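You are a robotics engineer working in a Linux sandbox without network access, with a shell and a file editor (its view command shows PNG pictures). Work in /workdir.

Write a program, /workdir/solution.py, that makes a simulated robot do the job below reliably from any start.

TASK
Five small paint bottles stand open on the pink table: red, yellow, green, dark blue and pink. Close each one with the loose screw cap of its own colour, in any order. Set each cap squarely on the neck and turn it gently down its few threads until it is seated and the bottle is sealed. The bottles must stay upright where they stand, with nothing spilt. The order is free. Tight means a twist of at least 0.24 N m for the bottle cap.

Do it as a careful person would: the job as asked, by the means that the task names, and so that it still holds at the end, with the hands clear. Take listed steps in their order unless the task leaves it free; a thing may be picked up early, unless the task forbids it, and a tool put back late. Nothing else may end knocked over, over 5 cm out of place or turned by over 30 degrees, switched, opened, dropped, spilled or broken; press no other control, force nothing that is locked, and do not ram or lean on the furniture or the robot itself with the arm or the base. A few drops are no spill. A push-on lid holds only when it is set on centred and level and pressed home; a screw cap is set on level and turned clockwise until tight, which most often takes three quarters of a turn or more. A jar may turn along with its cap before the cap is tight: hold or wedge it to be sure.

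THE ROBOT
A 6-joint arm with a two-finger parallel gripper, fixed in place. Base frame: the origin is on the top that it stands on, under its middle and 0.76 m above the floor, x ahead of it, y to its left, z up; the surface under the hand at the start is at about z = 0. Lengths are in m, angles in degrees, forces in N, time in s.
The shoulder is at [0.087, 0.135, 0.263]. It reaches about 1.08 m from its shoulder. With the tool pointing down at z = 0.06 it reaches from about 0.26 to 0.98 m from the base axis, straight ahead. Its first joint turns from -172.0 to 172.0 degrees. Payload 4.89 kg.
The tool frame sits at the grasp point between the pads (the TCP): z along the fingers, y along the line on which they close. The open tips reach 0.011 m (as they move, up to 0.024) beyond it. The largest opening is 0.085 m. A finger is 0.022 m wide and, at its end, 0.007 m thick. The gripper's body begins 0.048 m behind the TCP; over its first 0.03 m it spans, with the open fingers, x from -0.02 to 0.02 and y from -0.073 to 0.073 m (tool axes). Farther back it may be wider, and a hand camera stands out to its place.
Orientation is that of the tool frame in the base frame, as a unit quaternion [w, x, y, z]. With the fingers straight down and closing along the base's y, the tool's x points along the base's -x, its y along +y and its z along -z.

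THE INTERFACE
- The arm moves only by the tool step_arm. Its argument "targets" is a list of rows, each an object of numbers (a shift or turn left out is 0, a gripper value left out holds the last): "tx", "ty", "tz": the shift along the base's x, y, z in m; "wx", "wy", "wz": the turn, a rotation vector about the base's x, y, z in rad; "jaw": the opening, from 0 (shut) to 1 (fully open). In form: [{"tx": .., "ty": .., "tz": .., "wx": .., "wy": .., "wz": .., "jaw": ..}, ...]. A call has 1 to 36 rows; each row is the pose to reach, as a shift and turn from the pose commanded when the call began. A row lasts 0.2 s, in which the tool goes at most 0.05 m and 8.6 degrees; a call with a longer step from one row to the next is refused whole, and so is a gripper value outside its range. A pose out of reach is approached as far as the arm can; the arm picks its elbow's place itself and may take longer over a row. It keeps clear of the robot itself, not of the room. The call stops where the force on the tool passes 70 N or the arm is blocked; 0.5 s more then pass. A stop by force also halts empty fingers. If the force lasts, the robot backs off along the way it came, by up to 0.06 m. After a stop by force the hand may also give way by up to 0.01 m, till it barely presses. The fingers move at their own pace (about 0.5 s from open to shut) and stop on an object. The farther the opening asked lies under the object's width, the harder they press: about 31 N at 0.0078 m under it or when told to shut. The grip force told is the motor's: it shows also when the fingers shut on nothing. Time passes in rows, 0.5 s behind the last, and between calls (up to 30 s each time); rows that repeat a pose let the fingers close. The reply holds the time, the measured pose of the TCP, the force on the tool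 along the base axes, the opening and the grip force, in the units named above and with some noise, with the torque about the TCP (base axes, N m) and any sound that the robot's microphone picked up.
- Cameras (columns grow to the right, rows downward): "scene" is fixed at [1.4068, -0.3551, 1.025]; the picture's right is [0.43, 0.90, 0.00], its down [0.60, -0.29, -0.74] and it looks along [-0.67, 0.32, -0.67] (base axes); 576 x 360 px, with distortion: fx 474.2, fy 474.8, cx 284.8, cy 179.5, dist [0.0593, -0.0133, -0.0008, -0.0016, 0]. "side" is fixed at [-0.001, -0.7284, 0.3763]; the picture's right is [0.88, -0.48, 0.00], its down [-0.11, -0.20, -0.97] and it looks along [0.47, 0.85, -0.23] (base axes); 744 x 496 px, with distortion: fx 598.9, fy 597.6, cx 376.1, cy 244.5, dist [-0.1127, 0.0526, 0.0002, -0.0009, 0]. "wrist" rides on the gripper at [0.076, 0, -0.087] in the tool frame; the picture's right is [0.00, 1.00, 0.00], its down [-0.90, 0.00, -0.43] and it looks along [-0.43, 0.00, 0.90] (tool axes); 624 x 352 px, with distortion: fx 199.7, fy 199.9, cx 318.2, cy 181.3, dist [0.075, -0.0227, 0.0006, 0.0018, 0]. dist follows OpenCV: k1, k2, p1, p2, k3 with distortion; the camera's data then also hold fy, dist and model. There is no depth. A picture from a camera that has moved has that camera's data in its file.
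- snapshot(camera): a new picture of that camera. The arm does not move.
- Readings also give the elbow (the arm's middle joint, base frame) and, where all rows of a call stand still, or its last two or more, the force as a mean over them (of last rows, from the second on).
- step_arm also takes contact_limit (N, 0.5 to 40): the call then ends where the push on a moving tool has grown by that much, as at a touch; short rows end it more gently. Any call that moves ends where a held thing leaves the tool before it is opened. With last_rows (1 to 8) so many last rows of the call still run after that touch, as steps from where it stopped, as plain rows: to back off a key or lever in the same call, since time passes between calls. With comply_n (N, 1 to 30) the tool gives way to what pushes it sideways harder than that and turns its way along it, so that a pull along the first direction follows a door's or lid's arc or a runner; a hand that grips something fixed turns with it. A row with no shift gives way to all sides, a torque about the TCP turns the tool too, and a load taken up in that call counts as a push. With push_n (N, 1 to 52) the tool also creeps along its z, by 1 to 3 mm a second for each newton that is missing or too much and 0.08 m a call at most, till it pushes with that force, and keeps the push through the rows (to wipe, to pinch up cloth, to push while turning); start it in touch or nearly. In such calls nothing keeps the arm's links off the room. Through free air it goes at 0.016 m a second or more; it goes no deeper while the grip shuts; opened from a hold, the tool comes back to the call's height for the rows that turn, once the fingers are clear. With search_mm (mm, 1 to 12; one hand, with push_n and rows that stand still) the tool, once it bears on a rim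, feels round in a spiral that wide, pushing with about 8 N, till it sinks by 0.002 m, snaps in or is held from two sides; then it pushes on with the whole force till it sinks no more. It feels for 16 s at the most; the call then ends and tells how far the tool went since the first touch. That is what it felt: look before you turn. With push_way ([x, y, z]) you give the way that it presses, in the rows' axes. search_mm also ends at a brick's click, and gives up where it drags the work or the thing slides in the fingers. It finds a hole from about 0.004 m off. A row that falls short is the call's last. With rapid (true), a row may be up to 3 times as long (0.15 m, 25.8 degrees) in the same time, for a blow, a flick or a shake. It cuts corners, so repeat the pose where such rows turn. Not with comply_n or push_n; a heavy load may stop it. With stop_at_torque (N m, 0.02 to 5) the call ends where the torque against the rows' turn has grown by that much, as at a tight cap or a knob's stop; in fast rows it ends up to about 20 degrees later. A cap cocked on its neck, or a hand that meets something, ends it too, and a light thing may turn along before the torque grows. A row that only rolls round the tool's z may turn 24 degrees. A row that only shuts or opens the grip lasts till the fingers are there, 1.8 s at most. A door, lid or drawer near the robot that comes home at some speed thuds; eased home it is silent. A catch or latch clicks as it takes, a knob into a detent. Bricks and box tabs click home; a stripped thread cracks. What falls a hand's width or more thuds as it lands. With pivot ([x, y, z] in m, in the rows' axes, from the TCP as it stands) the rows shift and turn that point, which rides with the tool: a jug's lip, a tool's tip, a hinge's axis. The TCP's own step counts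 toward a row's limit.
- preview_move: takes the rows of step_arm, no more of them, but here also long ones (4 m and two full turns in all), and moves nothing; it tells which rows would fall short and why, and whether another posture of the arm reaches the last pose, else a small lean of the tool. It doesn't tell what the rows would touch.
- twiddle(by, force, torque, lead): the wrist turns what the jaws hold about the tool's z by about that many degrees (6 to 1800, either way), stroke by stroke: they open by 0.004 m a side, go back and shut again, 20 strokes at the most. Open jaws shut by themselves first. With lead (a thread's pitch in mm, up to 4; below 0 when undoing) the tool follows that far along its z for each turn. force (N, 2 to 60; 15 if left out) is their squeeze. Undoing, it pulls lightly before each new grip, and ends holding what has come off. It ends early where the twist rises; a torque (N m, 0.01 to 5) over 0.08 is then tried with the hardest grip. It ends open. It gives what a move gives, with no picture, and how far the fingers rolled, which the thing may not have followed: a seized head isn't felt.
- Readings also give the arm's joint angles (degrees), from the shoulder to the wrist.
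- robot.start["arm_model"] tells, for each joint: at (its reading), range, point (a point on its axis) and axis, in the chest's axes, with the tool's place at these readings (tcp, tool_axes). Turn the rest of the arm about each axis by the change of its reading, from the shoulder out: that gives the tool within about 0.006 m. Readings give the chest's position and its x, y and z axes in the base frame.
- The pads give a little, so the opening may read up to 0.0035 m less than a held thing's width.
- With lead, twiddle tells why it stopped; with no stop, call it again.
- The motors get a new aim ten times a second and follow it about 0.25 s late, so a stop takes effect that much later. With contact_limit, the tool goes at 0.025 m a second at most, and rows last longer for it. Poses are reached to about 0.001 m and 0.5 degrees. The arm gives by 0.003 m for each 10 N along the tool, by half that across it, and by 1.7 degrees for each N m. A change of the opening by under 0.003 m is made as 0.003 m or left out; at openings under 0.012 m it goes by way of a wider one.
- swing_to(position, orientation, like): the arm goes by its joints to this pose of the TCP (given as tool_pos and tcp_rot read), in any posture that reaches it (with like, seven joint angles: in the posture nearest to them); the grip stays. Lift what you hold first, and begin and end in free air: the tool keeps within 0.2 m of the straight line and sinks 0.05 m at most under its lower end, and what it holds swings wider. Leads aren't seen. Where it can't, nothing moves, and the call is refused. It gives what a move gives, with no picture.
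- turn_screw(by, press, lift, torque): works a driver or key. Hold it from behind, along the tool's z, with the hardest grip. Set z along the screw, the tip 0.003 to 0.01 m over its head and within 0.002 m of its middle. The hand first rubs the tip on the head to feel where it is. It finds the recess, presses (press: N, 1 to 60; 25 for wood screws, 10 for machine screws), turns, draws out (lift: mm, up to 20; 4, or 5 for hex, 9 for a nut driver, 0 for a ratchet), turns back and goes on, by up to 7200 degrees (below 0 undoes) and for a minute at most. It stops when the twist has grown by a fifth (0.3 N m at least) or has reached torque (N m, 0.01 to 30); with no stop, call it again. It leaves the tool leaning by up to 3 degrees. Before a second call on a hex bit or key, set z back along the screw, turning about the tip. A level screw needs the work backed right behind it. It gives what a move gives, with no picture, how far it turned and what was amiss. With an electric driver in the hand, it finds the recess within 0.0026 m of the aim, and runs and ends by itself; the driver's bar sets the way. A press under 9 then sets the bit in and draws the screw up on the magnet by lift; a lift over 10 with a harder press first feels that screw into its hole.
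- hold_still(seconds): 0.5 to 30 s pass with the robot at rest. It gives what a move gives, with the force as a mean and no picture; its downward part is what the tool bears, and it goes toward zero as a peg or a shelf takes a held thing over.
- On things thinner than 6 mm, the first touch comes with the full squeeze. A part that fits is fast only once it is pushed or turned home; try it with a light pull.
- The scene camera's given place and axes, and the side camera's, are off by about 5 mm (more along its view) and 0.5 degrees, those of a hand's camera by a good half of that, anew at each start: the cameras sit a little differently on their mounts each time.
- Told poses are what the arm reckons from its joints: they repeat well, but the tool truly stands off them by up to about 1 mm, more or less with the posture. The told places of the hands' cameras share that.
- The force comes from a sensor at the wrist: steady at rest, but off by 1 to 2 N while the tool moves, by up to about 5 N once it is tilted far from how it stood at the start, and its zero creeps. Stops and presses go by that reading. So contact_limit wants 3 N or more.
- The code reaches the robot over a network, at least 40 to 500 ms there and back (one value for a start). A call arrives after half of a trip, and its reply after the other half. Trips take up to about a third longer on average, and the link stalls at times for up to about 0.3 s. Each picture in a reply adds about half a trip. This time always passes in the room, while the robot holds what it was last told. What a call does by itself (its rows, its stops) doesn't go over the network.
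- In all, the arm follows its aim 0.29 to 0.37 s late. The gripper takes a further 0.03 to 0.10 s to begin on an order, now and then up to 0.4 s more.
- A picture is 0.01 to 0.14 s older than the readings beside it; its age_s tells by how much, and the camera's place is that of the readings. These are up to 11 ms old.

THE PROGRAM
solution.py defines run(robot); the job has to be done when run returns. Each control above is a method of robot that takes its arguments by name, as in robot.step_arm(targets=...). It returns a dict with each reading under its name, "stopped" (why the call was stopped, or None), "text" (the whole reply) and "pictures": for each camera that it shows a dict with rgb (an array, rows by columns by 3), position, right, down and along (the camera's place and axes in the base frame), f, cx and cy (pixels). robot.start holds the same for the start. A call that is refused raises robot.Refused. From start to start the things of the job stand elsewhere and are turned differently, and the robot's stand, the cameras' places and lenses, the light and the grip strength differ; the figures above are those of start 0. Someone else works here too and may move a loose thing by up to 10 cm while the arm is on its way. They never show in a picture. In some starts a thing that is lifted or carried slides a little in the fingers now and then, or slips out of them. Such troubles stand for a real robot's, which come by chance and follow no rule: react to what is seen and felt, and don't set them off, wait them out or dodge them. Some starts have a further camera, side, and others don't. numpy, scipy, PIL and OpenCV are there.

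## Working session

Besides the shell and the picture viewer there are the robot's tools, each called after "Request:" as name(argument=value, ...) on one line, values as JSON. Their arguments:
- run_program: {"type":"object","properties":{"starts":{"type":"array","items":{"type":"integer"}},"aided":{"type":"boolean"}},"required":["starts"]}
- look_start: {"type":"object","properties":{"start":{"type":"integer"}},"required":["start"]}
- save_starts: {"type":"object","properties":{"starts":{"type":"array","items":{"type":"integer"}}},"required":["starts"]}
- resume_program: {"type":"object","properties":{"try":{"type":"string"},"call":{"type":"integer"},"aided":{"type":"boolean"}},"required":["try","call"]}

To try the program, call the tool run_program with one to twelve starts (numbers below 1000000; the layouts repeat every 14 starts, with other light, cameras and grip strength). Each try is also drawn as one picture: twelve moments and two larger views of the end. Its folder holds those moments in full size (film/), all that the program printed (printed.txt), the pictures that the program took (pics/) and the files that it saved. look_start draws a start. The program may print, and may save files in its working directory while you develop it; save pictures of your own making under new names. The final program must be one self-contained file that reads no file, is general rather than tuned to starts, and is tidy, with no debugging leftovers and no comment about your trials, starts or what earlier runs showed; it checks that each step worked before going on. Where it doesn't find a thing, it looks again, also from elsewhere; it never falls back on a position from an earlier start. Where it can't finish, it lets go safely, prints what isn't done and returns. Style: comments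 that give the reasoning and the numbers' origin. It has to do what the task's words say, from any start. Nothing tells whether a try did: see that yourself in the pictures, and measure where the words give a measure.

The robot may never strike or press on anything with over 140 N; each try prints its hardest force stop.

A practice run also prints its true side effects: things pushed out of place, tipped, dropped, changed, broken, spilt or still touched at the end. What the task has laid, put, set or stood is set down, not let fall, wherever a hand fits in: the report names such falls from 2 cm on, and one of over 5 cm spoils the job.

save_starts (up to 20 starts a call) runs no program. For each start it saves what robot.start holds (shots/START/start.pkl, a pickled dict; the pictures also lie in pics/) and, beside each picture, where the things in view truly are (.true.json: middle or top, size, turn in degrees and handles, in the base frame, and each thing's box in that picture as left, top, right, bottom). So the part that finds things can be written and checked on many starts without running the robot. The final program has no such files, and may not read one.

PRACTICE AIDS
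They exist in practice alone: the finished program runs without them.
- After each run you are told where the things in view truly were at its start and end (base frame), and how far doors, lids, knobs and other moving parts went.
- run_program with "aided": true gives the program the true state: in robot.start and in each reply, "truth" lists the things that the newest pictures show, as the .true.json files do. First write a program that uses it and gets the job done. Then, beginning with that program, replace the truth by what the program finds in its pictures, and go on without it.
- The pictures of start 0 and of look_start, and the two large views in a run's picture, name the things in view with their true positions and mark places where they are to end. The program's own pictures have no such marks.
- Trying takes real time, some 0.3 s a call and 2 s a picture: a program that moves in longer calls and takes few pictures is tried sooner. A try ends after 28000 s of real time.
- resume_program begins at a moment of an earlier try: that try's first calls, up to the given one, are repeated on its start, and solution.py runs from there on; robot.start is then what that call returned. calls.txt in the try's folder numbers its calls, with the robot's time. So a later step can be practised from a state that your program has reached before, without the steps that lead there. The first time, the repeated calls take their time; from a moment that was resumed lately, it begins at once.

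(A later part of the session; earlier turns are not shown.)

Request:
run_program(starts=[67,68,69,70,71,72,73,74,75,76,77,78])

```text
start 67: the program ran to its end; ended at 873 s after 518 calls; force stops 0; side effects: none; picture: runs/020_start67/film.png
truly, at the start (base frame, m): bottle of green watercolour middle [0.78, 0.165, 0.055], turned -141.0 degrees; bottle of red watercolour middle [0.605, -0.234, 0.055], turned -89.0 degrees; bottle of yellow watercolour middle [0.786, -0.059, 0.055], turned 77.0 degrees; bottle of dark blue watercolour middle [0.31, -0.479, 0.055], turned 155.0 degrees; bottle of pink watercolour middle [0.601, 0.138, 0.055], turned 6.0 degrees; bottle cap middle [0.516, -0.233, 0.008], turned 45.0 degrees; bottle cap middle [0.41, -0.339, 0.008], turned 45.0 degrees; blue-hub syringe middle [0.227, -0.2, 0.005], turned 149.0 degrees; bottle cap middle [0.622, -0.127, 0.008], turned 45.0 degrees; blue-hub syringe plunger middle [0.195, -0.253, 0.007], slid to 0.0306 (shut 0.0, open 0.053); innermost cup of the lying stack middle [0.26, -0.002, 0.03], turned -13.0 degrees; stacked paper cup middle [0.261, 0.003, 0.029], turned 175.0 degrees; stacked paper cup middle [0.262, 0.009, 0.028], turned 154.0 degrees; stacked paper cup middle [0.263, 0.014, 0.027], turned -20.0 degrees; stacked paper cup middle [0.264, 0.02, 0.027], turned -5.0 degrees; stacked paper cup middle [0.265, 0.025, 0.026], turned -159.0 degrees
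truly, at the end (base frame, m): bottle of green watercolour middle [0.78, 0.163, 0.055], turned -160.0 degrees; bottle of red watercolour middle [0.606, -0.237, 0.055], turned -104.0 degrees; bottle of yellow watercolour middle [0.786, -0.059, 0.055], turned 65.0 degrees; bottle of dark blue watercolour middle [0.308, -0.478, 0.055], turned 148.0 degrees; bottle of pink watercolour middle [0.599, 0.14, 0.055], turned -3.0 degrees; bottle cap middle [0.599, 0.14, 0.106], turned 132.0 degrees; bottle cap middle [0.78, 0.163, 0.106], turned -53.0 degrees; scalloped card middle [0.405, 0.111, 0.001], turned 20.0 degrees; needle guard middle [0.677, 0.256, 0.005], turned -42.0 degrees; blank scalloped card middle [0.632, 0.352, 0.001], turned -155.0 degrees; spare paper cup middle [0.516, 0.41, 0.029], turned 65.0 degrees; yellow-hub syringe middle [0.703, 0.286, 0.005], turned -42.0 degrees; green-hub syringe middle [0.725, 0.257, 0.005], turned -49.0 degrees; green-hub syringe plunger middle [0.749, 0.277, 0.006], slid to -0.0 (shut 0.0, open 0.053); stacked paper cup middle [0.266, 0.03, 0.025], turned 169.0 degrees; bottle cap middle [0.786, -0.059, 0.106], turned -37.0 degrees
truly, parts that move: blue-hub syringe plunger slides from 0 (shut) to 53 (open) mm: 30.6 at the start, 30.6 to 30.6 on the way, 30.6 at the end; turntable plate turns from 0 (shut) to 360 (open) degrees: -0 at the start, -0 to -0 on the way, -0 at the end; green-hub syringe plunger slides from 0 (shut) to 53 (open) mm: -0 at the start, -0 to -0 on the way, -0 at the end; yellow-hub syringe plunger slides from 0 (shut) to 53 (open) mm: 25.5 at the start, 25.5 to 25.5 on the way, 25.5 at the end
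The dark blue bottle is closed and tight.
The red bottle is closed and tight.
The yellow bottle is closed and tight.
The green bottle is closed and tight.
The pink bottle is closed and tight.

start 68: the program ran to its end; ended at 3348 s after 1880 calls; force stops 0; side effects: none; picture: runs/020_start68/film.png
truly, at the start (base frame, m): bottle of green watercolour middle [0.524, 0.214, 0.055], turned -30.0 degrees; bottle of red watercolour middle [0.514, -0.121, 0.055], turned 125.0 degrees; bottle of yellow watercolour middle [0.443, -0.25, 0.055], turned -65.0 degrees; bottle of dark blue watercolour middle [0.287, -0.371, 0.055], turned -21.0 degrees; bottle of pink watercolour middle [0.915, 0.294, 0.055], turned -10.0 degrees; innermost cup of the lying stack middle [0.26, -0.002, 0.03], turned -13.0 degrees; stacked paper cup middle [0.261, 0.003, 0.029], turned 175.0 degrees; stacked paper cup middle [0.262, 0.009, 0.028], turned 154.0 degrees; bottle cap middle [0.516, -0.233, 0.008], turned 45.0 degrees; stacked paper cup middle [0.263, 0.014, 0.027], turned -20.0 degrees; stacked paper cup middle [0.264, 0.02, 0.027], turned -5.0 degrees; stacked paper cup middle [0.265, 0.025, 0.026], turned -159.0 degrees; stacked paper cup middle [0.266, 0.03, 0.025], turned 169.0 degrees; bottle cap middle [0.622, -0.127, 0.008], turned 45.0 degrees; scalloped card middle [0.405, 0.111, 0.001], turned 20.0 degrees; blue-hub syringe middle [0.227, -0.199, 0.005], turned 149.0 degrees
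truly, at the end (base frame, m): bottle of green watercolour middle [0.524, 0.218, 0.055], turned -71.0 degrees; bottle of red watercolour middle [0.517, -0.123, 0.055], turned 124.0 degrees; bottle of yellow watercolour middle [0.444, -0.251, 0.055], turned -91.0 degrees; bottle of dark blue watercolour middle [0.286, -0.366, 0.055], turned -37.0 degrees; bottle of pink watercolour middle [0.913, 0.297, 0.055], turned -32.0 degrees; bottle cap middle [0.444, -0.251, 0.106], turned -6.0 degrees; bottle cap middle [0.52, -0.231, 0.008], turned 38.0 degrees; bottle cap middle [0.286, -0.366, 0.106], turned 144.0 degrees; blue-hub syringe middle [0.227, -0.199, 0.005], turned 149.0 degrees; blue-hub syringe plunger middle [0.195, -0.253, 0.007], slid to 0.0306 (shut 0.0, open 0.053); innermost cup of the lying stack middle [0.26, -0.002, 0.03], turned -13.0 degrees; stacked paper cup middle [0.261, 0.003, 0.029], turned 175.0 degrees; stacked paper cup middle [0.262, 0.009, 0.028], turned 154.0 degrees; stacked paper cup middle [0.263, 0.014, 0.027], turned -20.0 degrees; stacked paper cup middle [0.264, 0.02, 0.027], turned -5.0 degrees; stacked paper cup middle [0.265, 0.025, 0.026], turned -159.0 degrees
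truly, parts that move: blue-hub syringe plunger slides from 0 (shut) to 53 (open) mm: 30.6 at the start, 30.6 to 30.6 on the way, 30.6 at the end; turntable plate turns from 0 (shut) to 360 (open) degrees: -0 at the start, -0 to -0 on the way, -0 at the end; green-hub syringe plunger slides from 0 (shut) to 53 (open) mm: -0 at the start, -0 to -0 on the way, -0 at the end; yellow-hub syringe plunger slides from 0 (shut) to 53 (open) mm: 25.5 at the start, 25.5 to 25.5 on the way, 25.5 at the end
The dark blue bottle is closed and tight.
Setback at the red bottle: the cap did not slip over the neck.
Setback at the yellow bottle: the cap has slid too far up the fingers.
The green bottle is closed and tight.
The pink bottle is closed and tight.
Setback at the red bottle: the cap did not slip over the neck.
Setback at the yellow bottle: the cap did not slip over the neck.
Setback at the red bottle: the cap did not slip over the neck.
The yellow bottle is closed and tight.
Setback at the red bottle: the cap did not slip over the neck.
Setback at the red bottle: the cap did not slip over the neck.
Setback at the red bottle: the cap did not slip over the neck.
Not done: the red bottle (the cap did not slip over the neck).

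start 69: the program ran to its end; ended at 1939 s after 1278 calls; force stops 0; side effects: none; picture: runs/020_start69/film.png
truly, at the start (base frame, m): bottle of green watercolour middle [0.852, 0.182, 0.055], turned -7.0 degrees; bottle of red watercolour middle [0.354, -0.29, 0.055], turned 22.0 degrees; bottle of yellow watercolour middle [0.537, -0.106, 0.055], turned 21.0 degrees; bottle of dark blue watercolour middle [0.261, -0.47, 0.055], turned 123.0 degrees; bottle of pink watercolour middle [0.975, 0.139, 0.055], turned 30.0 degrees; blue-hub syringe middle [0.262, -0.235, 0.005], turned 149.0 degrees; bottle cap middle [0.445, -0.375, 0.008], turned 45.0 degrees; bottle cap middle [0.552, -0.269, 0.008], turned 45.0 degrees; blue-hub syringe plunger middle [0.23, -0.288, 0.007], slid to 0.0306 (shut 0.0, open 0.053); innermost cup of the lying stack middle [0.296, -0.037, 0.03], turned -13.0 degrees; stacked paper cup middle [0.297, -0.032, 0.029], turned 175.0 degrees; stacked paper cup middle [0.298, -0.027, 0.028], turned 154.0 degrees; stacked paper cup middle [0.299, -0.021, 0.027], turned -20.0 degrees; cocktail stick middle [0.191, -0.192, 0.001], turned 145.0 degrees; stacked paper cup middle [0.3, -0.016, 0.027], turned -5.0 degrees; stacked paper cup middle [0.301, -0.01, 0.026], turned -159.0 degrees
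truly, at the end (base frame, m): 
truly, parts that move: blue-hub syringe plunger slides from 0 (shut) to 53 (open) mm: 30.6 at the start, 30.6 to 30.6 on the way, 30.6 at the end; turntable plate turns from 0 (shut) to 360 (open) degrees: -0 at the start, -0 to -0 on the way, -0 at the end; green-hub syringe plunger slides from 0 (shut) to 53 (open) mm: -0 at the start, -0 to -0 on the way, -0 at the end; yellow-hub syringe plunger slides from 0 (shut) to 53 (open) mm: 25.5 at the start, 25.5 to 25.5 on the way, 25.5 at the end
The dark blue bottle is closed and tight.
The red bottle is closed and tight.
Setback at the yellow bottle: the cap slipped out.
The green bottle is closed and tight.
The pink bottle is closed and tight.
Setback at the yellow bottle: the cap did not slip over the neck.
Setback at the yellow bottle: the cap did not slip over the neck.
Setback at the yellow bottle: the cap did not slip over the neck.
Setback at the yellow bottle: the cap did not slip over the neck.
Setback at the yellow bottle: the cap did not slip over the neck.
Not done: the yellow bottle (the cap did not slip over the neck).

start 70: the program ran to its end; ended at 817 s after 499 calls; force stops 0; side effects: none; picture: runs/020_start70/film.png
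truly, at the start (base frame, m): bottle of green watercolour middle [0.665, -0.165, 0.055], turned -72.0 degrees; bottle of red watercolour middle [0.516, -0.028, 0.055], turned -11.0 degrees; bottle of yellow watercolour middle [0.619, -0.016, 0.055], turned 68.0 degrees; bottle of dark blue watercolour middle [0.317, -0.125, 0.055], turned -22.0 degrees; bottle of pink watercolour middle [0.868, 0.156, 0.055], turned -159.0 degrees; bottle cap middle [0.728, -0.021, 0.008], turned 45.0 degrees; bottle cap middle [0.622, -0.127, 0.008], turned 45.0 degrees; bottle cap middle [0.834, 0.085, 0.008], turned 45.0 degrees; bottle cap middle [0.516, -0.233, 0.008], turned 45.0 degrees; scalloped card middle [0.405, 0.111, 0.001], turned 20.0 degrees; needle guard middle [0.677, 0.257, 0.005], turned -42.0 degrees; green-hub syringe middle [0.725, 0.257, 0.005], turned -49.0 degrees; green-hub syringe plunger middle [0.749, 0.277, 0.006], slid to -0.0 (shut 0.0, open 0.053); yellow-hub syringe middle [0.703, 0.286, 0.005], turned -42.0 degrees; stacked paper cup middle [0.265, 0.025, 0.026], turned -159.0 degrees; stacked paper cup middle [0.266, 0.03, 0.025], turned 169.0 degrees
truly, at the end (base frame, m): bottle of green watercolour middle [0.664, -0.164, 0.055], turned -77.0 degrees; bottle of red watercolour middle [0.516, -0.028, 0.055], turned -25.0 degrees; bottle of yellow watercolour middle [0.619, -0.016, 0.055], turned 56.0 degrees; bottle of dark blue watercolour middle [0.316, -0.125, 0.055], turned -32.0 degrees; bottle of pink watercolour middle [0.867, 0.155, 0.055], turned -173.0 degrees; bottle cap middle [0.867, 0.155, 0.106], turned -149.0 degrees; green-hub syringe middle [0.725, 0.257, 0.005], turned -49.0 degrees; green-hub syringe plunger middle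 [0.749, 0.277, 0.006], slid to -0.0 (shut 0.0, open 0.053); needle guard middle [0.677, 0.257, 0.005], turned -42.0 degrees; yellow-hub syringe middle [0.703, 0.286, 0.005], turned -42.0 degrees; bottle cap middle [0.619, -0.016, 0.106], turned -49.0 degrees; yellow-hub syringe plunger middle [0.741, 0.328, 0.007], slid to 0.0255 (shut 0.0, open 0.053); needle guard middle [0.847, 0.382, 0.003], turned 115.0 degrees; blank scalloped card middle [0.632, 0.352, 0.001], turned -155.0 degrees; sponge middle [0.834, 0.453, 0.016]; bottle cap middle [0.516, -0.028, 0.106], turned 141.0 degrees
truly, parts that move: green-hub syringe plunger slides from 0 (shut) to 53 (open) mm: -0 at the start, -0 to -0 on the way, -0 at the end; blue-hub syringe plunger slides from 0 (shut) to 53 (open) mm: 30.6 at the start, 30.6 to 30.6 on the way, 30.6 at the end; turntable plate turns from 0 (shut) to 360 (open) degrees: -0 at the start, -0 to -0 on the way, -0 at the end; yellow-hub syringe plunger slides from 0 (shut) to 53 (open) mm: 25.5 at the start, 25.5 to 25.5 on the way, 25.5 at the end
The dark blue bottle is closed and tight.
The red bottle is closed and tight.
The yellow bottle is closed and tight.
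The green bottle is closed and tight.
The pink bottle is closed and tight.

start 71: the program ran to its end; ended at 2246 s after 1301 calls; force stops 0; side effects: none; picture: runs/020_start71/film.png
truly, at the start (base frame, m): bottle of green watercolour middle [0.479, 0.008, 0.055], turned 85.0 degrees; bottle of red watercolour middle [0.325, -0.199, 0.055], turned -90.0 degrees; bottle of yellow watercolour middle [0.492, -0.089, 0.055], turned -126.0 degrees; bottle of dark blue watercolour middle [0.246, -0.355, 0.055], turned 152.0 degrees; bottle of pink watercolour middle [0.933, 0.179, 0.055], turned -160.0 degrees; bottle cap middle [0.276, 0.467, 0.106], turned 33.0 degrees; cup of dark blue water middle [0.303, 0.348, 0.029], turned 139.0 degrees; spare paper cup middle [0.481, 0.375, 0.029], turned 65.0 degrees; bottle cap middle [0.334, 0.515, 0.106], turned 41.0 degrees; cup of green water middle [0.361, 0.417, 0.029], turned -174.0 degrees; cup of yellow water middle [0.23, 0.293, 0.029], turned 92.0 degrees; cup of pink water middle [0.439, 0.46, 0.029], turned -127.0 degrees; bottle of violet watercolour middle [0.276, 0.467, 0.055], turned 33.0 degrees; scalloped card middle [0.37, 0.075, 0.001], turned 20.0 degrees; bottle of azure watercolour middle [0.334, 0.515, 0.055], turned 41.0 degrees; blank scalloped card middle [0.596, 0.316, 0.001], turned -155.0 degrees
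truly, at the end (base frame, m): bottle of green watercolour middle [0.482, 0.008, 0.055], turned 85.0 degrees; bottle of red watercolour middle [0.324, -0.197, 0.055], turned -111.0 degrees; bottle of yellow watercolour middle [0.493, -0.088, 0.055], turned -136.0 degrees; bottle of dark blue watercolour middle [0.246, -0.354, 0.055], turned 146.0 degrees; bottle of pink watercolour middle [0.931, 0.182, 0.055], turned -175.0 degrees; bottle cap middle [0.493, -0.088, 0.106], turned 132.0 degrees; bottle cap middle [0.579, 0.01, 0.008], turned 62.0 degrees; needle guard middle [0.641, 0.221, 0.005], turned -42.0 degrees; scalloped card middle [0.37, 0.075, 0.001], turned 20.0 degrees; bottle cap middle [0.324, -0.197, 0.106], turned 99.0 degrees; green-hub syringe middle [0.69, 0.221, 0.005], turned -49.0 degrees; green-hub syringe plunger middle [0.714, 0.242, 0.006], slid to -0.0 (shut 0.0, open 0.053); yellow-hub syringe middle [0.668, 0.25, 0.005], turned -42.0 degrees; yellow-hub syringe plunger middle [0.706, 0.293, 0.007], slid to 0.0255 (shut 0.0, open 0.053); blank scalloped card middle [0.596, 0.316, 0.001], turned -155.0 degrees; bottle cap middle [0.931, 0.182, 0.106], turned 132.0 degrees
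truly, parts that move: blue-hub syringe plunger slides from 0 (shut) to 53 (open) mm: 30.6 at the start, 30.6 to 30.6 on the way, 30.6 at the end; turntable plate turns from 0 (shut) to 360 (open) degrees: -0 at the start, -0 to -0 on the way, -0 at the end; green-hub syringe plunger slides from 0 (shut) to 53 (open) mm: -0 at the start, -0 to -0 on the way, -0 at the end; yellow-hub syringe plunger slides from 0 (shut) to 53 (open) mm: 25.5 at the start, 25.5 to 25.5 on the way, 25.5 at the end
The dark blue bottle is closed and tight.
The red bottle is closed and tight.
The yellow bottle is closed and tight.
Setback at the green bottle: a move was cut short (stopped in row 6: the held thing left the tool; the commanded pose is now the measured one).
The pink bottle is closed and tight.
Setback at the green bottle: the cap did not slip over the neck.
Setback at the green bottle: the cap did not slip over the neck.
Setback at the green bottle: the cap did not slip over the neck.
Setback at the green bottle: the cap did not slip over the neck.
Setback at the green bottle: the cap did not slip over the neck.
Not done: the green bottle (the cap did not slip over the neck).

start 72: the program ran to its end; ended at 958 s after 494 calls; force stops 0; side effects: none; picture: runs/020_start72/film.png
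truly, at the start (base frame, m): bottle of green watercolour middle [0.644, 0.193, 0.055], turned 102.0 degrees; bottle of red watercolour middle [0.472, -0.197, 0.055], turned -179.0 degrees; bottle of yellow watercolour middle [0.598, -0.304, 0.055], turned 113.0 degrees; bottle of dark blue watercolour middle [0.548, -0.155, 0.055], turned 158.0 degrees; bottle of pink watercolour middle [0.747, 0.007, 0.055], turned -161.0 degrees; bottle cap middle [0.445, -0.375, 0.008], turned 45.0 degrees; blue-hub syringe plunger middle [0.23, -0.288, 0.007], slid to 0.0306 (shut 0.0, open 0.053); blue-hub syringe middle [0.262, -0.235, 0.005], turned 149.0 degrees; bottle cap middle [0.552, -0.269, 0.008], turned 45.0 degrees; needle guard middle [0.164, -0.307, 0.003], turned 115.0 degrees; cocktail stick middle [0.191, -0.192, 0.001], turned 145.0 degrees; cocktail stick middle [0.167, -0.177, 0.001], turned 152.0 degrees; innermost cup of the lying stack middle [0.296, -0.037, 0.03], turned -13.0 degrees; bottle cap middle [0.658, -0.163, 0.008], turned 45.0 degrees; stacked paper cup middle [0.297, -0.032, 0.029], turned 175.0 degrees; stacked paper cup middle [0.298, -0.027, 0.028], turned 154.0 degrees
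truly, at the end (base frame, m): bottle of green watercolour middle [0.645, 0.193, 0.055], turned 94.0 degrees; bottle of red watercolour middle [0.472, -0.195, 0.055], turned 170.0 degrees; bottle of yellow watercolour middle [0.599, -0.303, 0.055], turned 96.0 degrees; bottle of dark blue watercolour middle [0.549, -0.156, 0.055], turned 152.0 degrees; bottle of pink watercolour middle [0.749, 0.006, 0.055], turned -175.0 degrees; bottle cap middle [0.749, 0.006, 0.106], turned 117.0 degrees; bottle cap middle [0.645, 0.193, 0.106], turned -177.0 degrees; bottle cap middle [0.549, -0.156, 0.106], turned 166.0 degrees; needle guard middle [0.712, 0.221, 0.005], turned -42.0 degrees; green-hub syringe middle [0.76, 0.221, 0.005], turned -49.0 degrees; green-hub syringe plunger middle [0.784, 0.242, 0.006], slid to -0.0 (shut 0.0, open 0.053); bottle cap middle [0.472, -0.195, 0.106], turned -115.0 degrees; yellow-hub syringe middle [0.738, 0.25, 0.005], turned -42.0 degrees; scalloped card middle [0.44, 0.075, 0.001], turned 20.0 degrees; yellow-hub syringe plunger middle [0.777, 0.293, 0.007], slid to 0.0255 (shut 0.0, open 0.053); blank scalloped card middle [0.667, 0.317, 0.001], turned -155.0 degrees
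truly, parts that move: blue-hub syringe plunger slides from 0 (shut) to 53 (open) mm: 30.6 at the start, 30.6 to 30.6 on the way, 30.6 at the end; turntable plate turns from 0 (shut) to 360 (open) degrees: -0 at the start, -0 to -0 on the way, -0 at the end; green-hub syringe plunger slides from 0 (shut) to 53 (open) mm: -0 at the start, -0 to -0 on the way, -0 at the end; yellow-hub syringe plunger slides from 0 (shut) to 53 (open) mm: 25.5 at the start, 25.5 to 25.5 on the way, 25.5 at the end
The dark blue bottle is closed and tight.
The red bottle is closed and tight.
The yellow bottle is closed and tight.
The green bottle is closed and tight.
The pink bottle is closed and tight.

start 73: the program ran to its end; ended at 949 s after 591 calls; force stops 0; side effects: none; picture: runs/020_start73/film.png
truly, at the start (base frame, m): bottle of green watercolour middle [0.606, -0.234, 0.055], turned 158.0 degrees; bottle of red watercolour middle [0.467, -0.127, 0.055], turned -57.0 degrees; bottle of yellow watercolour middle [0.534, -0.074, 0.055], turned 142.0 degrees; bottle of dark blue watercolour middle [0.211, -0.472, 0.055], turned 116.0 degrees; bottle of pink watercolour middle [0.666, 0.105, 0.055], turned 17.0 degrees; scalloped card middle [0.37, 0.075, 0.001], turned 20.0 degrees; stacked paper cup middle [0.231, -0.005, 0.025], turned 169.0 degrees; stacked paper cup middle [0.23, -0.01, 0.026], turned -159.0 degrees; stacked paper cup middle [0.229, -0.016, 0.027], turned -5.0 degrees; stacked paper cup middle [0.228, -0.021, 0.027], turned -20.0 degrees; stacked paper cup middle [0.227, -0.027, 0.028], turned 154.0 degrees; stacked paper cup middle [0.226, -0.032, 0.029], turned 175.0 degrees; innermost cup of the lying stack middle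 [0.225, -0.037, 0.03], turned -13.0 degrees; bottle cap middle [0.693, -0.057, 0.008], turned 45.0 degrees; bottle cap middle [0.587, -0.163, 0.008], turned 45.0 degrees; blank scalloped card middle [0.596, 0.316, 0.001], turned -155.0 degrees
truly, at the end (base frame, m): bottle of green watercolour middle [0.604, -0.234, 0.055], turned 148.0 degrees; bottle of red watercolour middle [0.467, -0.127, 0.055], turned -66.0 degrees; bottle of yellow watercolour middle [0.533, -0.078, 0.055], turned 108.0 degrees; bottle of dark blue watercolour middle [0.212, -0.472, 0.055], turned 106.0 degrees; bottle of pink watercolour middle [0.663, 0.106, 0.055], turned -13.0 degrees; bottle cap middle [0.663, 0.106, 0.106], turned 110.0 degrees; bottle cap middle [0.533, -0.078, 0.106], turned -14.0 degrees; green-hub syringe middle [0.69, 0.221, 0.005], turned -49.0 degrees; yellow-hub syringe middle [0.668, 0.25, 0.005], turned -42.0 degrees; green-hub syringe plunger middle [0.714, 0.242, 0.006], slid to -0.0 (shut 0.0, open 0.053); blank scalloped card middle [0.596, 0.316, 0.001], turned -155.0 degrees; bottle cap middle [0.467, -0.127, 0.106], turned 180.0 degrees; yellow-hub syringe plunger middle [0.706, 0.293, 0.007], slid to 0.0255 (shut 0.0, open 0.053); scalloped card middle [0.37, 0.075, 0.001], turned 20.0 degrees; spare paper cup middle [0.481, 0.375, 0.029], turned 65.0 degrees; bottle cap middle [0.604, -0.234, 0.106], turned 102.0 degrees
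truly, parts that move: blue-hub syringe plunger slides from 0 (shut) to 53 (open) mm: 30.6 at the start, 30.6 to 30.6 on the way, 30.6 at the end; turntable plate turns from 0 (shut) to 360 (open) degrees: -0 at the start, -0 to -0 on the way, -0 at the end; green-hub syringe plunger slides from 0 (shut) to 53 (open) mm: -0 at the start, -0 to -0 on the way, -0 at the end; yellow-hub syringe plunger slides from 0 (shut) to 53 (open) mm: 25.5 at the start, 25.5 to 25.5 on the way, 25.5 at the end
The dark blue bottle is closed and tight.
The red bottle is closed and tight.
The yellow bottle is closed and tight.
The green bottle is closed and tight.
The pink bottle is closed and tight.

start 74: the program ran to its end; ended at 834 s after 472 calls; force stops 0; side effects: none; picture: runs/020_start74/film.png
truly, at the start (base frame, m): bottle of green watercolour middle [0.551, -0.22, 0.055], turned 84.0 degrees; bottle of red watercolour middle [0.352, -0.14, 0.055], turned 85.0 degrees; bottle of yellow watercolour middle [0.529, -0.083, 0.055], turned -13.0 degrees; bottle of dark blue watercolour middle [0.132, -0.457, 0.055], turned -30.0 degrees; bottle of pink watercolour middle [0.641, 0.083, 0.055], turned -103.0 degrees; bottle cap middle [0.41, -0.41, 0.008], turned 45.0 degrees; bottle cap middle [0.516, -0.304, 0.008], turned 45.0 degrees; blue-hub syringe middle [0.227, -0.27, 0.005], turned 149.0 degrees; blue-hub syringe plunger middle [0.195, -0.324, 0.007], slid to 0.0306 (shut 0.0, open 0.053); bottle cap middle [0.622, -0.198, 0.008], turned 45.0 degrees
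truly, at the end (base frame, m): bottle of green watercolour middle [0.551, -0.221, 0.055], turned 76.0 degrees; bottle of red watercolour middle [0.353, -0.143, 0.055], turned 55.0 degrees; bottle of yellow watercolour middle [0.53, -0.083, 0.055], turned -27.0 degrees; bottle of dark blue watercolour middle [0.132, -0.457, 0.055], turned -49.0 degrees; bottle of pink watercolour middle [0.643, 0.082, 0.055], turned -114.0 degrees; bottle cap middle [0.643, 0.082, 0.106], turned 130.0 degrees; bottle cap middle [0.53, -0.083, 0.106], turned 53.0 degrees; needle guard middle [0.677, 0.186, 0.005], turned -42.0 degrees; yellow-hub syringe middle [0.703, 0.215, 0.005], turned -42.0 degrees; blank scalloped card middle [0.632, 0.281, 0.001], turned -155.0 degrees; scalloped card middle [0.405, 0.04, 0.001], turned 20.0 degrees; green-hub syringe middle [0.725, 0.186, 0.005], turned -49.0 degrees; green-hub syringe plunger middle [0.749, 0.207, 0.006], slid to -0.0 (shut 0.0, open 0.053); spare paper cup middle [0.516, 0.339, 0.029], turned 65.0 degrees; yellow-hub syringe plunger middle [0.741, 0.258, 0.007], slid to 0.0255 (shut 0.0, open 0.053); bottle cap middle [0.551, -0.221, 0.106], turned 107.0 degrees
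truly, parts that move: blue-hub syringe plunger slides from 0 (shut) to 53 (open) mm: 30.6 at the start, 30.6 to 30.6 on the way, 30.6 at the end; turntable plate turns from 0 (shut) to 360 (open) degrees: -0 at the start, -0 to -0 on the way, -0 at the end; green-hub syringe plunger slides from 0 (shut) to 53 (open) mm: -0 at the start, -0 to -0 on the way, -0 at the end; yellow-hub syringe plunger slides from 0 (shut) to 53 (open) mm: 25.5 at the start, 25.5 to 25.5 on the way, 25.5 at the end
The dark blue bottle is closed and tight.
The red bottle is closed and tight.
The yellow bottle is closed and tight.
The green bottle is closed and tight.
The pink bottle is closed and tight.

start 75: the program ran to its end; ended at 840 s after 438 calls; force stops 0; side effects: none; picture: runs/020_start75/film.png
truly, at the start (base frame, m): bottle of green watercolour middle [0.486, -0.038, 0.055], turned 168.0 degrees; bottle of red watercolour middle [0.269, -0.28, 0.055], turned -164.0 degrees; bottle of yellow watercolour middle [0.598, -0.051, 0.055], turned -21.0 degrees; bottle of dark blue watercolour middle [0.335, -0.092, 0.055], turned 149.0 degrees; bottle of pink watercolour middle [0.881, 0.116, 0.055], turned 159.0 degrees; scalloped card middle [0.37, 0.075, 0.001], turned 20.0 degrees; stacked paper cup middle [0.231, -0.005, 0.025], turned 169.0 degrees; stacked paper cup middle [0.23, -0.01, 0.026], turned -159.0 degrees; stacked paper cup middle [0.229, -0.016, 0.027], turned -5.0 degrees; stacked paper cup middle [0.228, -0.021, 0.027], turned -20.0 degrees; stacked paper cup middle [0.227, -0.027, 0.028], turned 154.0 degrees; stacked paper cup middle [0.226, -0.032, 0.029], turned 175.0 degrees; innermost cup of the lying stack middle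 [0.225, -0.037, 0.03], turned -13.0 degrees; spare paper cup middle [0.481, 0.375, 0.029], turned 65.0 degrees; blank scalloped card middle [0.596, 0.316, 0.001], turned -155.0 degrees; cup of dark blue water middle [0.303, 0.348, 0.029], turned 139.0 degrees
truly, at the end (base frame, m): bottle of green watercolour middle [0.486, -0.039, 0.055], turned 161.0 degrees; bottle of red watercolour middle [0.268, -0.281, 0.055], turned -174.0 degrees; bottle of yellow watercolour middle [0.599, -0.051, 0.055], turned -27.0 degrees; bottle of dark blue watercolour middle [0.336, -0.093, 0.055], turned 136.0 degrees; bottle of pink watercolour middle [0.883, 0.114, 0.055], turned 123.0 degrees; bottle cap middle [0.883, 0.114, 0.106], turned -180.0 degrees; green-hub syringe plunger middle [0.714, 0.242, 0.006], slid to -0.0 (shut 0.0, open 0.053); green-hub syringe middle [0.69, 0.221, 0.005], turned -49.0 degrees; yellow-hub syringe middle [0.668, 0.25, 0.005], turned -42.0 degrees; yellow-hub syringe plunger middle [0.706, 0.293, 0.007], slid to 0.0255 (shut 0.0, open 0.053); bottle cap middle [0.599, -0.051, 0.106], turned 147.0 degrees; needle guard middle [0.811, 0.347, 0.003], turned 115.0 degrees; sponge middle [0.799, 0.417, 0.016]; blank scalloped card middle [0.596, 0.316, 0.001], turned -155.0 degrees; bottle cap middle [0.486, -0.039, 0.106], turned 57.0 degrees
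truly, parts that move: blue-hub syringe plunger slides from 0 (shut) to 53 (open) mm: 30.6 at the start, 30.6 to 30.6 on the way, 30.6 at the end; turntable plate turns from 0 (shut) to 360 (open) degrees: -0 at the start, -0 to -0 on the way, -0 at the end; green-hub syringe plunger slides from 0 (shut) to 53 (open) mm: -0 at the start, -0 to -0 on the way, -0 at the end; yellow-hub syringe plunger slides from 0 (shut) to 53 (open) mm: 25.5 at the start, 25.5 to 25.5 on the way, 25.5 at the end
The dark blue bottle is closed and tight.
The red bottle is closed and tight.
The yellow bottle is closed and tight.
The green bottle is closed and tight.
The pink bottle is closed and tight.

start 76: the program ran to its end; ended at 2317 s after 1510 calls; force stops 0; side effects: none; picture: runs/020_start76/film.png
truly, at the start (base frame, m): bottle of green watercolour middle [0.74, 0.004, 0.055], turned 128.0 degrees; bottle of red watercolour middle [0.462, -0.189, 0.055], turned -142.0 degrees; bottle of yellow watercolour middle [0.384, -0.144, 0.055], turned -118.0 degrees; bottle of dark blue watercolour middle [0.148, -0.354, 0.055], turned -73.0 degrees; bottle of pink watercolour middle [0.583, 0.057, 0.055], turned 110.0 degrees; bottle cap middle [0.375, -0.375, 0.008], turned 45.0 degrees; blue-hub syringe plunger middle [0.159, -0.288, 0.007], slid to 0.0306 (shut 0.0, open 0.053); blue-hub syringe middle [0.191, -0.235, 0.005], turned 149.0 degrees; bottle cap middle [0.481, -0.269, 0.008], turned 45.0 degrees; needle guard middle [0.094, -0.307, 0.003], turned 115.0 degrees; cocktail stick middle [0.121, -0.192, 0.001], turned 145.0 degrees; cocktail stick middle [0.096, -0.177, 0.001], turned 152.0 degrees
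truly, at the end (base frame, m): bottle of green watercolour middle [0.737, 0.002, 0.055], turned 95.0 degrees; bottle of red watercolour middle [0.461, -0.189, 0.055], turned -159.0 degrees; bottle of yellow watercolour middle [0.382, -0.144, 0.055], turned -140.0 degrees; bottle of dark blue watercolour middle [0.148, -0.357, 0.055], turned -72.0 degrees; bottle of pink watercolour middle [0.583, 0.055, 0.055], turned 105.0 degrees; bottle cap middle [0.461, -0.189, 0.106], turned 119.0 degrees; bottle cap middle [0.373, -0.379, 0.008], turned 44.0 degrees; bottle cap middle [0.382, -0.144, 0.106], turned 158.0 degrees; blue-hub syringe middle [0.191, -0.235, 0.005], turned 149.0 degrees; blue-hub syringe plunger middle [0.159, -0.288, 0.007], slid to 0.0306 (shut 0.0, open 0.053); cocktail stick middle [0.121, -0.192, 0.001], turned 145.0 degrees; cocktail stick middle [0.096, -0.177, 0.001], turned 152.0 degrees
truly, parts that move: blue-hub syringe plunger slides from 0 (shut) to 53 (open) mm: 30.6 at the start, 30.6 to 30.6 on the way, 30.6 at the end; turntable plate turns from 0 (shut) to 360 (open) degrees: -0 at the start, -0 to -0 on the way, -0 at the end; green-hub syringe plunger slides from 0 (shut) to 53 (open) mm: -0 at the start, -0 to -0 on the way, -0 at the end; yellow-hub syringe plunger slides from 0 (shut) to 53 (open) mm: 25.5 at the start, 25.5 to 25.5 on the way, 25.5 at the end
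Setback at the dark blue bottle: the cap did not slip over the neck.
The red bottle is closed and tight.
The yellow bottle is closed and tight.
The green bottle is closed and tight.
The pink bottle is closed and tight.
Setback at the dark blue bottle: the cap did not slip over the neck.
Setback at the dark blue bottle: the cap did not slip over the neck.
Setback at the dark blue bottle: the cap did not slip over the neck.
Setback at the dark blue bottle: the cap did not slip over the neck.
Setback at the dark blue bottle: the cap did not slip over the neck.
Not done: the dark blue bottle (the cap did not slip over the neck).

start 77: the program ran to its end; ended at 956 s after 536 calls; force stops 0; side effects: none; picture: runs/020_start77/film.png
truly, at the start (base frame, m): bottle of green watercolour middle [0.602, 0.161, 0.055], turned 39.0 degrees; bottle of red watercolour middle [0.484, 0.009, 0.055], turned 91.0 degrees; bottle of yellow watercolour middle [0.654, 0.053, 0.055], turned -7.0 degrees; bottle of dark blue watercolour middle [0.197, -0.425, 0.055], turned -71.0 degrees; bottle of pink watercolour middle [0.646, -0.1, 0.055], turned -178.0 degrees; bottle cap middle [0.375, -0.375, 0.008], turned 45.0 degrees; blue-hub syringe plunger middle [0.159, -0.288, 0.007], slid to 0.0306 (shut 0.0, open 0.053); blue-hub syringe middle [0.191, -0.235, 0.005], turned 149.0 degrees; needle guard middle [0.094, -0.307, 0.003], turned 115.0 degrees; bottle cap middle [0.481, -0.269, 0.008], turned 45.0 degrees; cocktail stick middle [0.121, -0.192, 0.001], turned 145.0 degrees; cocktail stick middle [0.096, -0.177, 0.001], turned 152.0 degrees; innermost cup of the lying stack middle [0.225, -0.037, 0.03], turned -13.0 degrees; stacked paper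 cup middle [0.226, -0.032, 0.029], turned 175.0 degrees
truly, at the end (base frame, m): bottle of green watercolour middle [0.602, 0.162, 0.055], turned 34.0 degrees; bottle of red watercolour middle [0.483, 0.007, 0.055], turned 84.0 degrees; bottle of yellow watercolour middle [0.656, 0.05, 0.055], turned -33.0 degrees; bottle of dark blue watercolour middle [0.197, -0.426, 0.055], turned -88.0 degrees; bottle of pink watercolour middle [0.646, -0.1, 0.055], turned 178.0 degrees; bottle cap middle [0.602, 0.162, 0.106], turned 102.0 degrees; bottle cap middle [0.483, 0.007, 0.106], turned 155.0 degrees; bottle cap middle [0.656, 0.05, 0.106], turned -163.0 degrees; needle guard middle [0.641, 0.221, 0.005], turned -42.0 degrees; blank scalloped card middle [0.596, 0.317, 0.001], turned -155.0 degrees; yellow-hub syringe middle [0.668, 0.25, 0.005], turned -42.0 degrees; spare paper cup middle [0.481, 0.375, 0.029], turned 65.0 degrees; green-hub syringe middle [0.69, 0.221, 0.005], turned -49.0 degrees; green-hub syringe plunger middle [0.714, 0.242, 0.006], slid to -0.0 (shut 0.0, open 0.053); scalloped card middle [0.37, 0.075, 0.001], turned 20.0 degrees; yellow-hub syringe plunger middle [0.706, 0.293, 0.007], slid to 0.0255 (shut 0.0, open 0.053)
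truly, parts that move: blue-hub syringe plunger slides from 0 (shut) to 53 (open) mm: 30.6 at the start, 30.6 to 30.6 on the way, 30.6 at the end; turntable plate turns from 0 (shut) to 360 (open) degrees: -0 at the start, -0 to -0 on the way, -0 at the end; green-hub syringe plunger slides from 0 (shut) to 53 (open) mm: -0 at the start, -0 to -0 on the way, -0 at the end; yellow-hub syringe plunger slides from 0 (shut) to 53 (open) mm: 25.5 at the start, 25.5 to 25.5 on the way, 25.5 at the end
The dark blue bottle is closed and tight.
The red bottle is closed and tight.
The yellow bottle is closed and tight.
Setback at the green bottle: the fingers came down on something.
The pink bottle is closed and tight.
The green bottle is closed and tight.

start 78: the program ran to its end; ended at 2672 s after 1412 calls; force stops 0; side effects: none; picture: runs/020_start78/film.png
truly, at the start (base frame, m): bottle of green watercolour middle [0.545, -0.219, 0.055], turned 104.0 degrees; bottle of red watercolour middle [0.482, -0.055, 0.055], turned -103.0 degrees; bottle of yellow watercolour middle [0.39, -0.113, 0.055], turned -177.0 degrees; bottle of dark blue watercolour middle [0.269, -0.431, 0.055], turned -147.0 degrees; bottle of pink watercolour middle [0.864, 0.291, 0.055], turned 58.0 degrees; cup of dark blue water middle [0.303, 0.348, 0.029], turned 139.0 degrees; bottle cap middle [0.276, 0.467, 0.106], turned 33.0 degrees; cup of yellow water middle [0.23, 0.293, 0.029], turned 92.0 degrees; spare paper cup middle [0.481, 0.375, 0.029], turned 65.0 degrees; cup of green water middle [0.361, 0.417, 0.029], turned -174.0 degrees; bottle cap middle [0.334, 0.515, 0.106], turned 41.0 degrees; scalloped card middle [0.37, 0.075, 0.001], turned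 20.0 degrees; cup of red water middle [0.173, 0.223, 0.029], turned 45.0 degrees; bottle of violet watercolour middle [0.276, 0.467, 0.055], turned 33.0 degrees; cup of turquoise water middle [0.204, 0.387, 0.029], turned -33.0 degrees; cup of pink water middle [0.439, 0.46, 0.029], turned -127.0 degrees
truly, at the end (base frame, m): bottle of green watercolour middle [0.545, -0.217, 0.055], turned 96.0 degrees; bottle of red watercolour middle [0.48, -0.053, 0.055], turned -112.0 degrees; bottle of yellow watercolour middle [0.388, -0.114, 0.055], turned 173.0 degrees; bottle of dark blue watercolour middle [0.269, -0.435, 0.055], turned -147.0 degrees; bottle of pink watercolour middle [0.863, 0.293, 0.055], turned 53.0 degrees; bottle cap middle [0.372, -0.378, 0.008], turned 48.0 degrees; bottle cap middle [0.545, -0.217, 0.106], turned 105.0 degrees; bottle cap middle [0.388, -0.114, 0.106], turned 6.0 degrees; blue-hub syringe middle [0.191, -0.235, 0.005], turned 149.0 degrees; blue-hub syringe plunger middle [0.159, -0.288, 0.007], slid to 0.0306 (shut 0.0, open 0.053); bottle cap middle [0.48, -0.053, 0.106], turned -146.0 degrees; needle guard middle [0.094, -0.307, 0.003], turned 115.0 degrees; cocktail stick middle [0.121, -0.192, 0.001], turned 145.0 degrees; cocktail stick middle [0.096, -0.177, 0.001], turned 152.0 degrees
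truly, parts that move: blue-hub syringe plunger slides from 0 (shut) to 53 (open) mm: 30.6 at the start, 30.6 to 30.6 on the way, 30.6 at the end; turntable plate turns from 0 (shut) to 360 (open) degrees: -0 at the start, -0 to -0 on the way, -0 at the end; green-hub syringe plunger slides from 0 (shut) to 53 (open) mm: -0 at the start, -0 to -0 on the way, -0 at the end; yellow-hub syringe plunger slides from 0 (shut) to 53 (open) mm: 25.5 at the start, 25.5 to 25.5 on the way, 25.5 at the end
Setback at the dark blue bottle: the cap did not slip over the neck.
The red bottle is closed and tight.
The yellow bottle is closed and tight.
The green bottle is closed and tight.
The pink bottle is closed and tight.
Setback at the dark blue bottle: the cap did not slip over the neck.
Setback at the dark blue bottle: the cap did not slip over the neck.
Setback at the dark blue bottle: the cap did not slip over the neck.
Setback at the dark blue bottle: the cap did not slip over the neck.
Setback at the dark blue bottle: the cap did not slip over the neck.
Not done: the dark blue bottle (the cap did not slip over the neck).
```

```bash
cd /workdir && python3 summ.py 020 2>&1 | cut -c1-260
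```

```text
== 020_start67
   plain: x5 x3 x2 x23 x1 calls 518 873.2 | aside max 6.9 min 0.61 top min 0.40
== 020_start68
   #173 grip34N => Setback at the red bottle: the cap did not slip over the neck.
   rim135.3 x45 135.1 #347 grip35N => Setback at the yellow bottle: the cap has slid too far up the fingers.
   #673 grip35N => Setback at the red bottle: the cap did not slip over the neck.
   rim133.8 x45 130.1 #843 grip35N => Setback at the yellow bottle: the cap did not slip over the neck.
   rim133.0 x45 132.8 #1017 grip35N => Setback at the red bottle: the cap did not slip over the neck.
   #1378 grip34N => Setback at the red bottle: the cap did not slip over the neck.
   rim135.3 x45 135.0 #1552 grip35N => Setback at the red bottle: the cap did not slip over the neck.
   rim134.9 x45 134.9 #1726 grip35N => Setback at the red bottle: the cap did not slip over the neck.
   rim132.2 x45 131.9 => Not done: the red bottle (the cap did not slip over the neck).
   plain: x5 x25 x8 x45 calls 1880 3347.6 | aside max 8.9 min 0.56 top min 0.37
== 020_start69
   #234 grip20N {#235 pick_cap/rise stopped in row 5: the held thing left the tool; the commanded pose is now the measured one} => Setback at the yellow bottle: the cap slipped out.
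   low0.29 low0.32 SURVEY22 #477 grip21N => Setback at the yellow bottle: the cap did not slip over the neck.
   rim135.8 x45 135.9 #640 grip21N => Setback at the yellow bottle: the cap did not slip over the neck.
   rim136.2 x45 136.2 #803 grip21N => Setback at the yellow bottle: the cap did not slip over the neck.
   rim134.2 x45 133.9 #966 grip20N => Setback at the yellow bottle: the cap did not slip over the neck.
   rim135.9 x45 136.1 #1128 grip20N => Setback at the yellow bottle: the cap did not slip over the neck.
   rim135.7 x45 135.6 => Not done: the yellow bottle (the cap did not slip over the neck).
   plain: x1 x2 x12 x1 calls 1278 1939.5 | aside max 3.1 min 0.57 top min 0.54
== 020_start70
   plain: x2 x3 x14 x1 x7 calls 499 816.6 | aside max 7.6 min 0.60 top min 0.49
== 020_start71
   #312 grip27N {#314 measure/travel stopped in row 6: the held thing left the tool; the commanded pose is now the measured one  heard: thud} => Setback at the green bottle: a move was cut short (stopped in row 6: the held thing left the tool; the commanded po
   SURVEY21 #454 grip27N => Setback at the green bottle: the cap did not slip over the neck.
   rim135.8 x45 135.5 #628 grip26N => Setback at the green bottle: the cap did not slip over the neck.
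   rim135.5 x45 135.5 #801 grip27N => Setback at the green bottle: the cap did not slip over the neck.
   rim135.4 x45 135.7 #975 grip27N => Setback at the green bottle: the cap did not slip over the neck.
   rim133.6 x45 133.1 #1147 grip27N => Setback at the green bottle: the cap did not slip over the neck.
   rim135.7 x45 135.4 => Not done: the green bottle (the cap did not slip over the neck).
   plain: x2 x1 x3 x1 calls 1301 2246.1 | aside max 6.5 min 0.54 top min 0.52
== 020_start72
   plain: x1 x12 x4 x2 x1 calls 494 957.6 | aside max 5.5 min 0.59 top min 0.53
== 020_start73
   plain: x6 x13 x25 x5 x2 calls 591 949.1 | aside max 4.6 min 0.57 top min 0.51
== 020_start74
   plain: x1 x2 x9 x4 x2 calls 472 834.2 | aside max 5.7 min 0.55 top min 0.50
== 020_start75
   plain: x1 x1 x1 x1 x2 calls 438 839.9 | aside max 7.6 min 0.51 top min 0.42
== 020_start76
   SURVEY21 #96 grip40N => Setback at the dark blue bottle: the cap did not slip over the neck.
   #717 grip40N => Setback at the dark blue bottle: the cap did not slip over the neck.
   rim135.0 x45 134.9 #877 grip41N => Setback at the dark blue bottle: the cap did not slip over the neck.
   rim134.4 x45 134.2 #1037 grip41N => Setback at the dark blue bottle: the cap did not slip over the neck.
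   rim135.2 x45 134.8 #1197 grip41N => Setback at the dark blue bottle: the cap did not slip over the neck.
   rim134.7 x45 134.7 #1360 grip40N => Setback at the dark blue bottle: the cap did not slip over the neck.
   rim135.9 x45 135.7 => Not done: the dark blue bottle (the cap did not slip over the neck).
   plain: x45 x22 x19 x5 calls 1510 2316.9 | aside max 8.5 min 0.60 top min 0.40
== 020_start77
    => Setback at the green bottle: the fingers came down on something.
   plain: x3 x10 x3 x1 x2 calls 536 955.7 | aside max 6.4 min 0.54 top min 0.44
== 020_start78
   SURVEY21 #93 grip24N => Setback at the dark blue bottle: the cap did not slip over the neck.
   #590 grip24N => Setback at the dark blue bottle: the cap did not slip over the neck.
   rim135.0 x45 134.8 #756 grip24N => Setback at the dark blue bottle: the cap did not slip over the neck.
   rim134.8 x45 134.8 #924 grip24N => Setback at the dark blue bottle: the cap did not slip over the neck.
   rim134.9 x45 134.8 #1094 grip24N => Setback at the dark blue bottle: the cap did not slip over the neck.
   rim135.1 x45 135.1 #1260 grip24N => Setback at the dark blue bottle: the cap did not slip over the neck.
   rim135.2 x45 134.9 => Not done: the dark blue bottle (the cap did not slip over the neck).
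   plain: x45 x10 x9 x1 calls 1412 2672.0 | aside max 6.1 min 0.59 top min 0.44
```

```bash
cd /workdir && cat mont.py | head -40; echo; grep -E "below|height|>>|spot" runs/020_start76/log.txt | cut -c1-200 | head -50
```

```text
import sys,cv2,numpy as np
def mont(ims,cols,out):
    h=max(i.shape[0] for i in ims); w=max(i.shape[1] for i in ims)
    ims=[cv2.copyMakeBorder(i,0,h-i.shape[0],0,w-i.shape[1],0) for i in ims]
    while len(ims)%cols: ims.append(np.zeros_like(ims[0]))
    cv2.imwrite(out,np.vstack([np.hstack(ims[i:i+cols]) for i in range(0,len(ims),cols)]))
if __name__=='__main__':
    mont([cv2.imread(f) for f in sys.argv[3:]],int(sys.argv[2]),sys.argv[1])

   spot cap 21 dark blue 0.41 [ 0.375 -0.37 ]; green 0.37 [ 0.69  -0.052]; red 0.31 [ 0.48  -0.264]; yellow 0.30 [ 0.584 -0.159]; pink 0.24 [0.556 0.57 ]; pink 0.24 [0.795 0.052]; pink 0.20 [0.473 0.3
   spot bottle 21 red 0.31 [ 0.462 -0.184]; pink 0.31 [0.58 0.06]; green 0.29 [0.736 0.008]; dark blue 0.27 [ 0.148 -0.348]; yellow 0.27 [ 0.382 -0.14 ]; dark blue 0.22 [0.312 0.342]; yellow 0.19 [0.2
   below bottle dark blue [ 0.1457 -0.3512] 0.42
   below bottle dark blue [ 0.1458 -0.3517] 0.40
50 has_right_height/travel t 79.4 d[-12.9 -38.1 0.1] [0.1629, -0.3199, 0.1599] lean -0.5 -0.3 roll -159.5 F [0.3, 0.8, -1.1] T [-0.11, 0.04, 0.0] w 0.0851 0.0  
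51 has_right_height SNAP 24
   height bottle dark blue [ 0.1458 -0.3517] 0.40 True
   below bottle dark blue [ 0.1464 -0.3493] 0.39
   below bottle dark blue [ 0.1511 -0.349 ] 0.36
   below cap dark blue [ 0.3728 -0.3754] 0.84
61 pick_cap/has_right_height/travel t 103.4 d[5.6 -41.6 0.8] [0.3702, -0.3373, 0.1603] lean 0.5 0.2 roll -160.5 F [0.7, 0.8, 0.1] T [-0.12, 0.1, 0.0] w 0.0851 0.1  
62 pick_cap/has_right_height SNAP 28
   height cap dark blue [ 0.3725 -0.373 ] 0.84 True
   below cap dark blue [ 0.3724 -0.373 ] 0.85
   below cap dark blue [ 0.3769 -0.375 ] 0.85
   below bottle red [ 0.4604 -0.1899] 0.46
   below bottle red [ 0.4604 -0.1908] 0.46
74 pick_cap/bottles_near/has_right_height/travel t 130.7 d[23.2 -33.4 -0.1] [0.443, -0.1566, 0.1601] lean -0.4 0.2 roll -160.3 F [0.7, 0.3, -0.1] T [-0.03, 0.1, 0.0] w 0.0851 0.0  
75 pick_cap/bottles_near/has_right_height SNAP 33
   height bottle red [ 0.4592 -0.1888] 0.46 True
   below bottle yellow [ 0.3829 -0.144 ] 0.44
78 pick_cap/bottles_near/has_right_height/travel t 134.1 d[21.0 -36.6 0.5] [0.3676, -0.1094, 0.1603] lean 0.1 0.1 roll -160.0 F [-0.1, 0.6, -0.3] T [-0.1, 0.0, -0.02] w 0.0851 0.2  
79 pick_cap/bottles_near/has_right_height SNAP 35
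   height bottle yellow [ 0.3817 -0.1419] 0.44 True
   below bottle green [0.7397 0.0021] 0.48
   below bottle green [0.7392 0.0037] 0.52
84 pick_cap/bottles_near/has_right_height/travel t 140.2 d[35.2 -16.0 0.1] [0.7064, 0.0239, 0.1602] lean 0.4 0.0 roll -160.0 F [0.1, 0.8, -0.6] T [-0.13, 0.01, -0.01] w 0.0851 0.1  
85 pick_cap/bottles_near/has_right_height SNAP 38
   height bottle green [0.7371 0.0048] 0.52 True
   below bottle pink [0.5826 0.0555] 0.59
88 pick_cap/bottles_near/has_right_height/travel t 144.3 d[36.9 -18.6 -0.1] [0.5484, 0.0736, 0.1598] lean 0.1 -0.1 roll -160.2 F [0.3, 0.2, -0.9] T [-0.04, 0.06, -0.01] w 0.0851 0.1  
89 pick_cap/bottles_near/has_right_height SNAP 40
   height bottle pink [0.5805 0.0565] 0.59 True
   below cap dark blue [ 0.373  -0.3755] 0.84
   below bottle dark blue [ 0.1455 -0.3516] 0.43
>> Setback at the dark blue bottle: the cap did not slip over the neck.
   below bottle red [ 0.4607 -0.1906] 0.45
   below cap red [ 0.4795 -0.2699] 0.69
252 pick_cap/has_right_height/travel t 384.8 d[19.6 -38.3 0.4] [0.4668, -0.2336, 0.1597] lean -0.1 0.1 roll -159.9 F [0.1, 1.5, -0.5] T [-0.22, 0.0, 0.0] w 0.05 0.0  
253 pick_cap/has_right_height SNAP 45
   height cap red [ 0.4801 -0.2675] 0.69 True
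   below bottle red [ 0.4607 -0.1907] 0.44
   below bottle yellow [ 0.3829 -0.1443] 0.41
   below cap red [ 0.4795 -0.27  ] 0.68
   below bottle red [ 0.4605 -0.1906] 0.45
   below closed bottle red [ 0.4604 -0.1883] 0.43
   below closed bottle red [ 0.4598 -0.1903] 0.44
>> The red bottle is closed and tight.
   below bottle yellow [ 0.3828 -0.1439] 0.45
   below cap yellow [ 0.5857 -0.1645] 0.76
```

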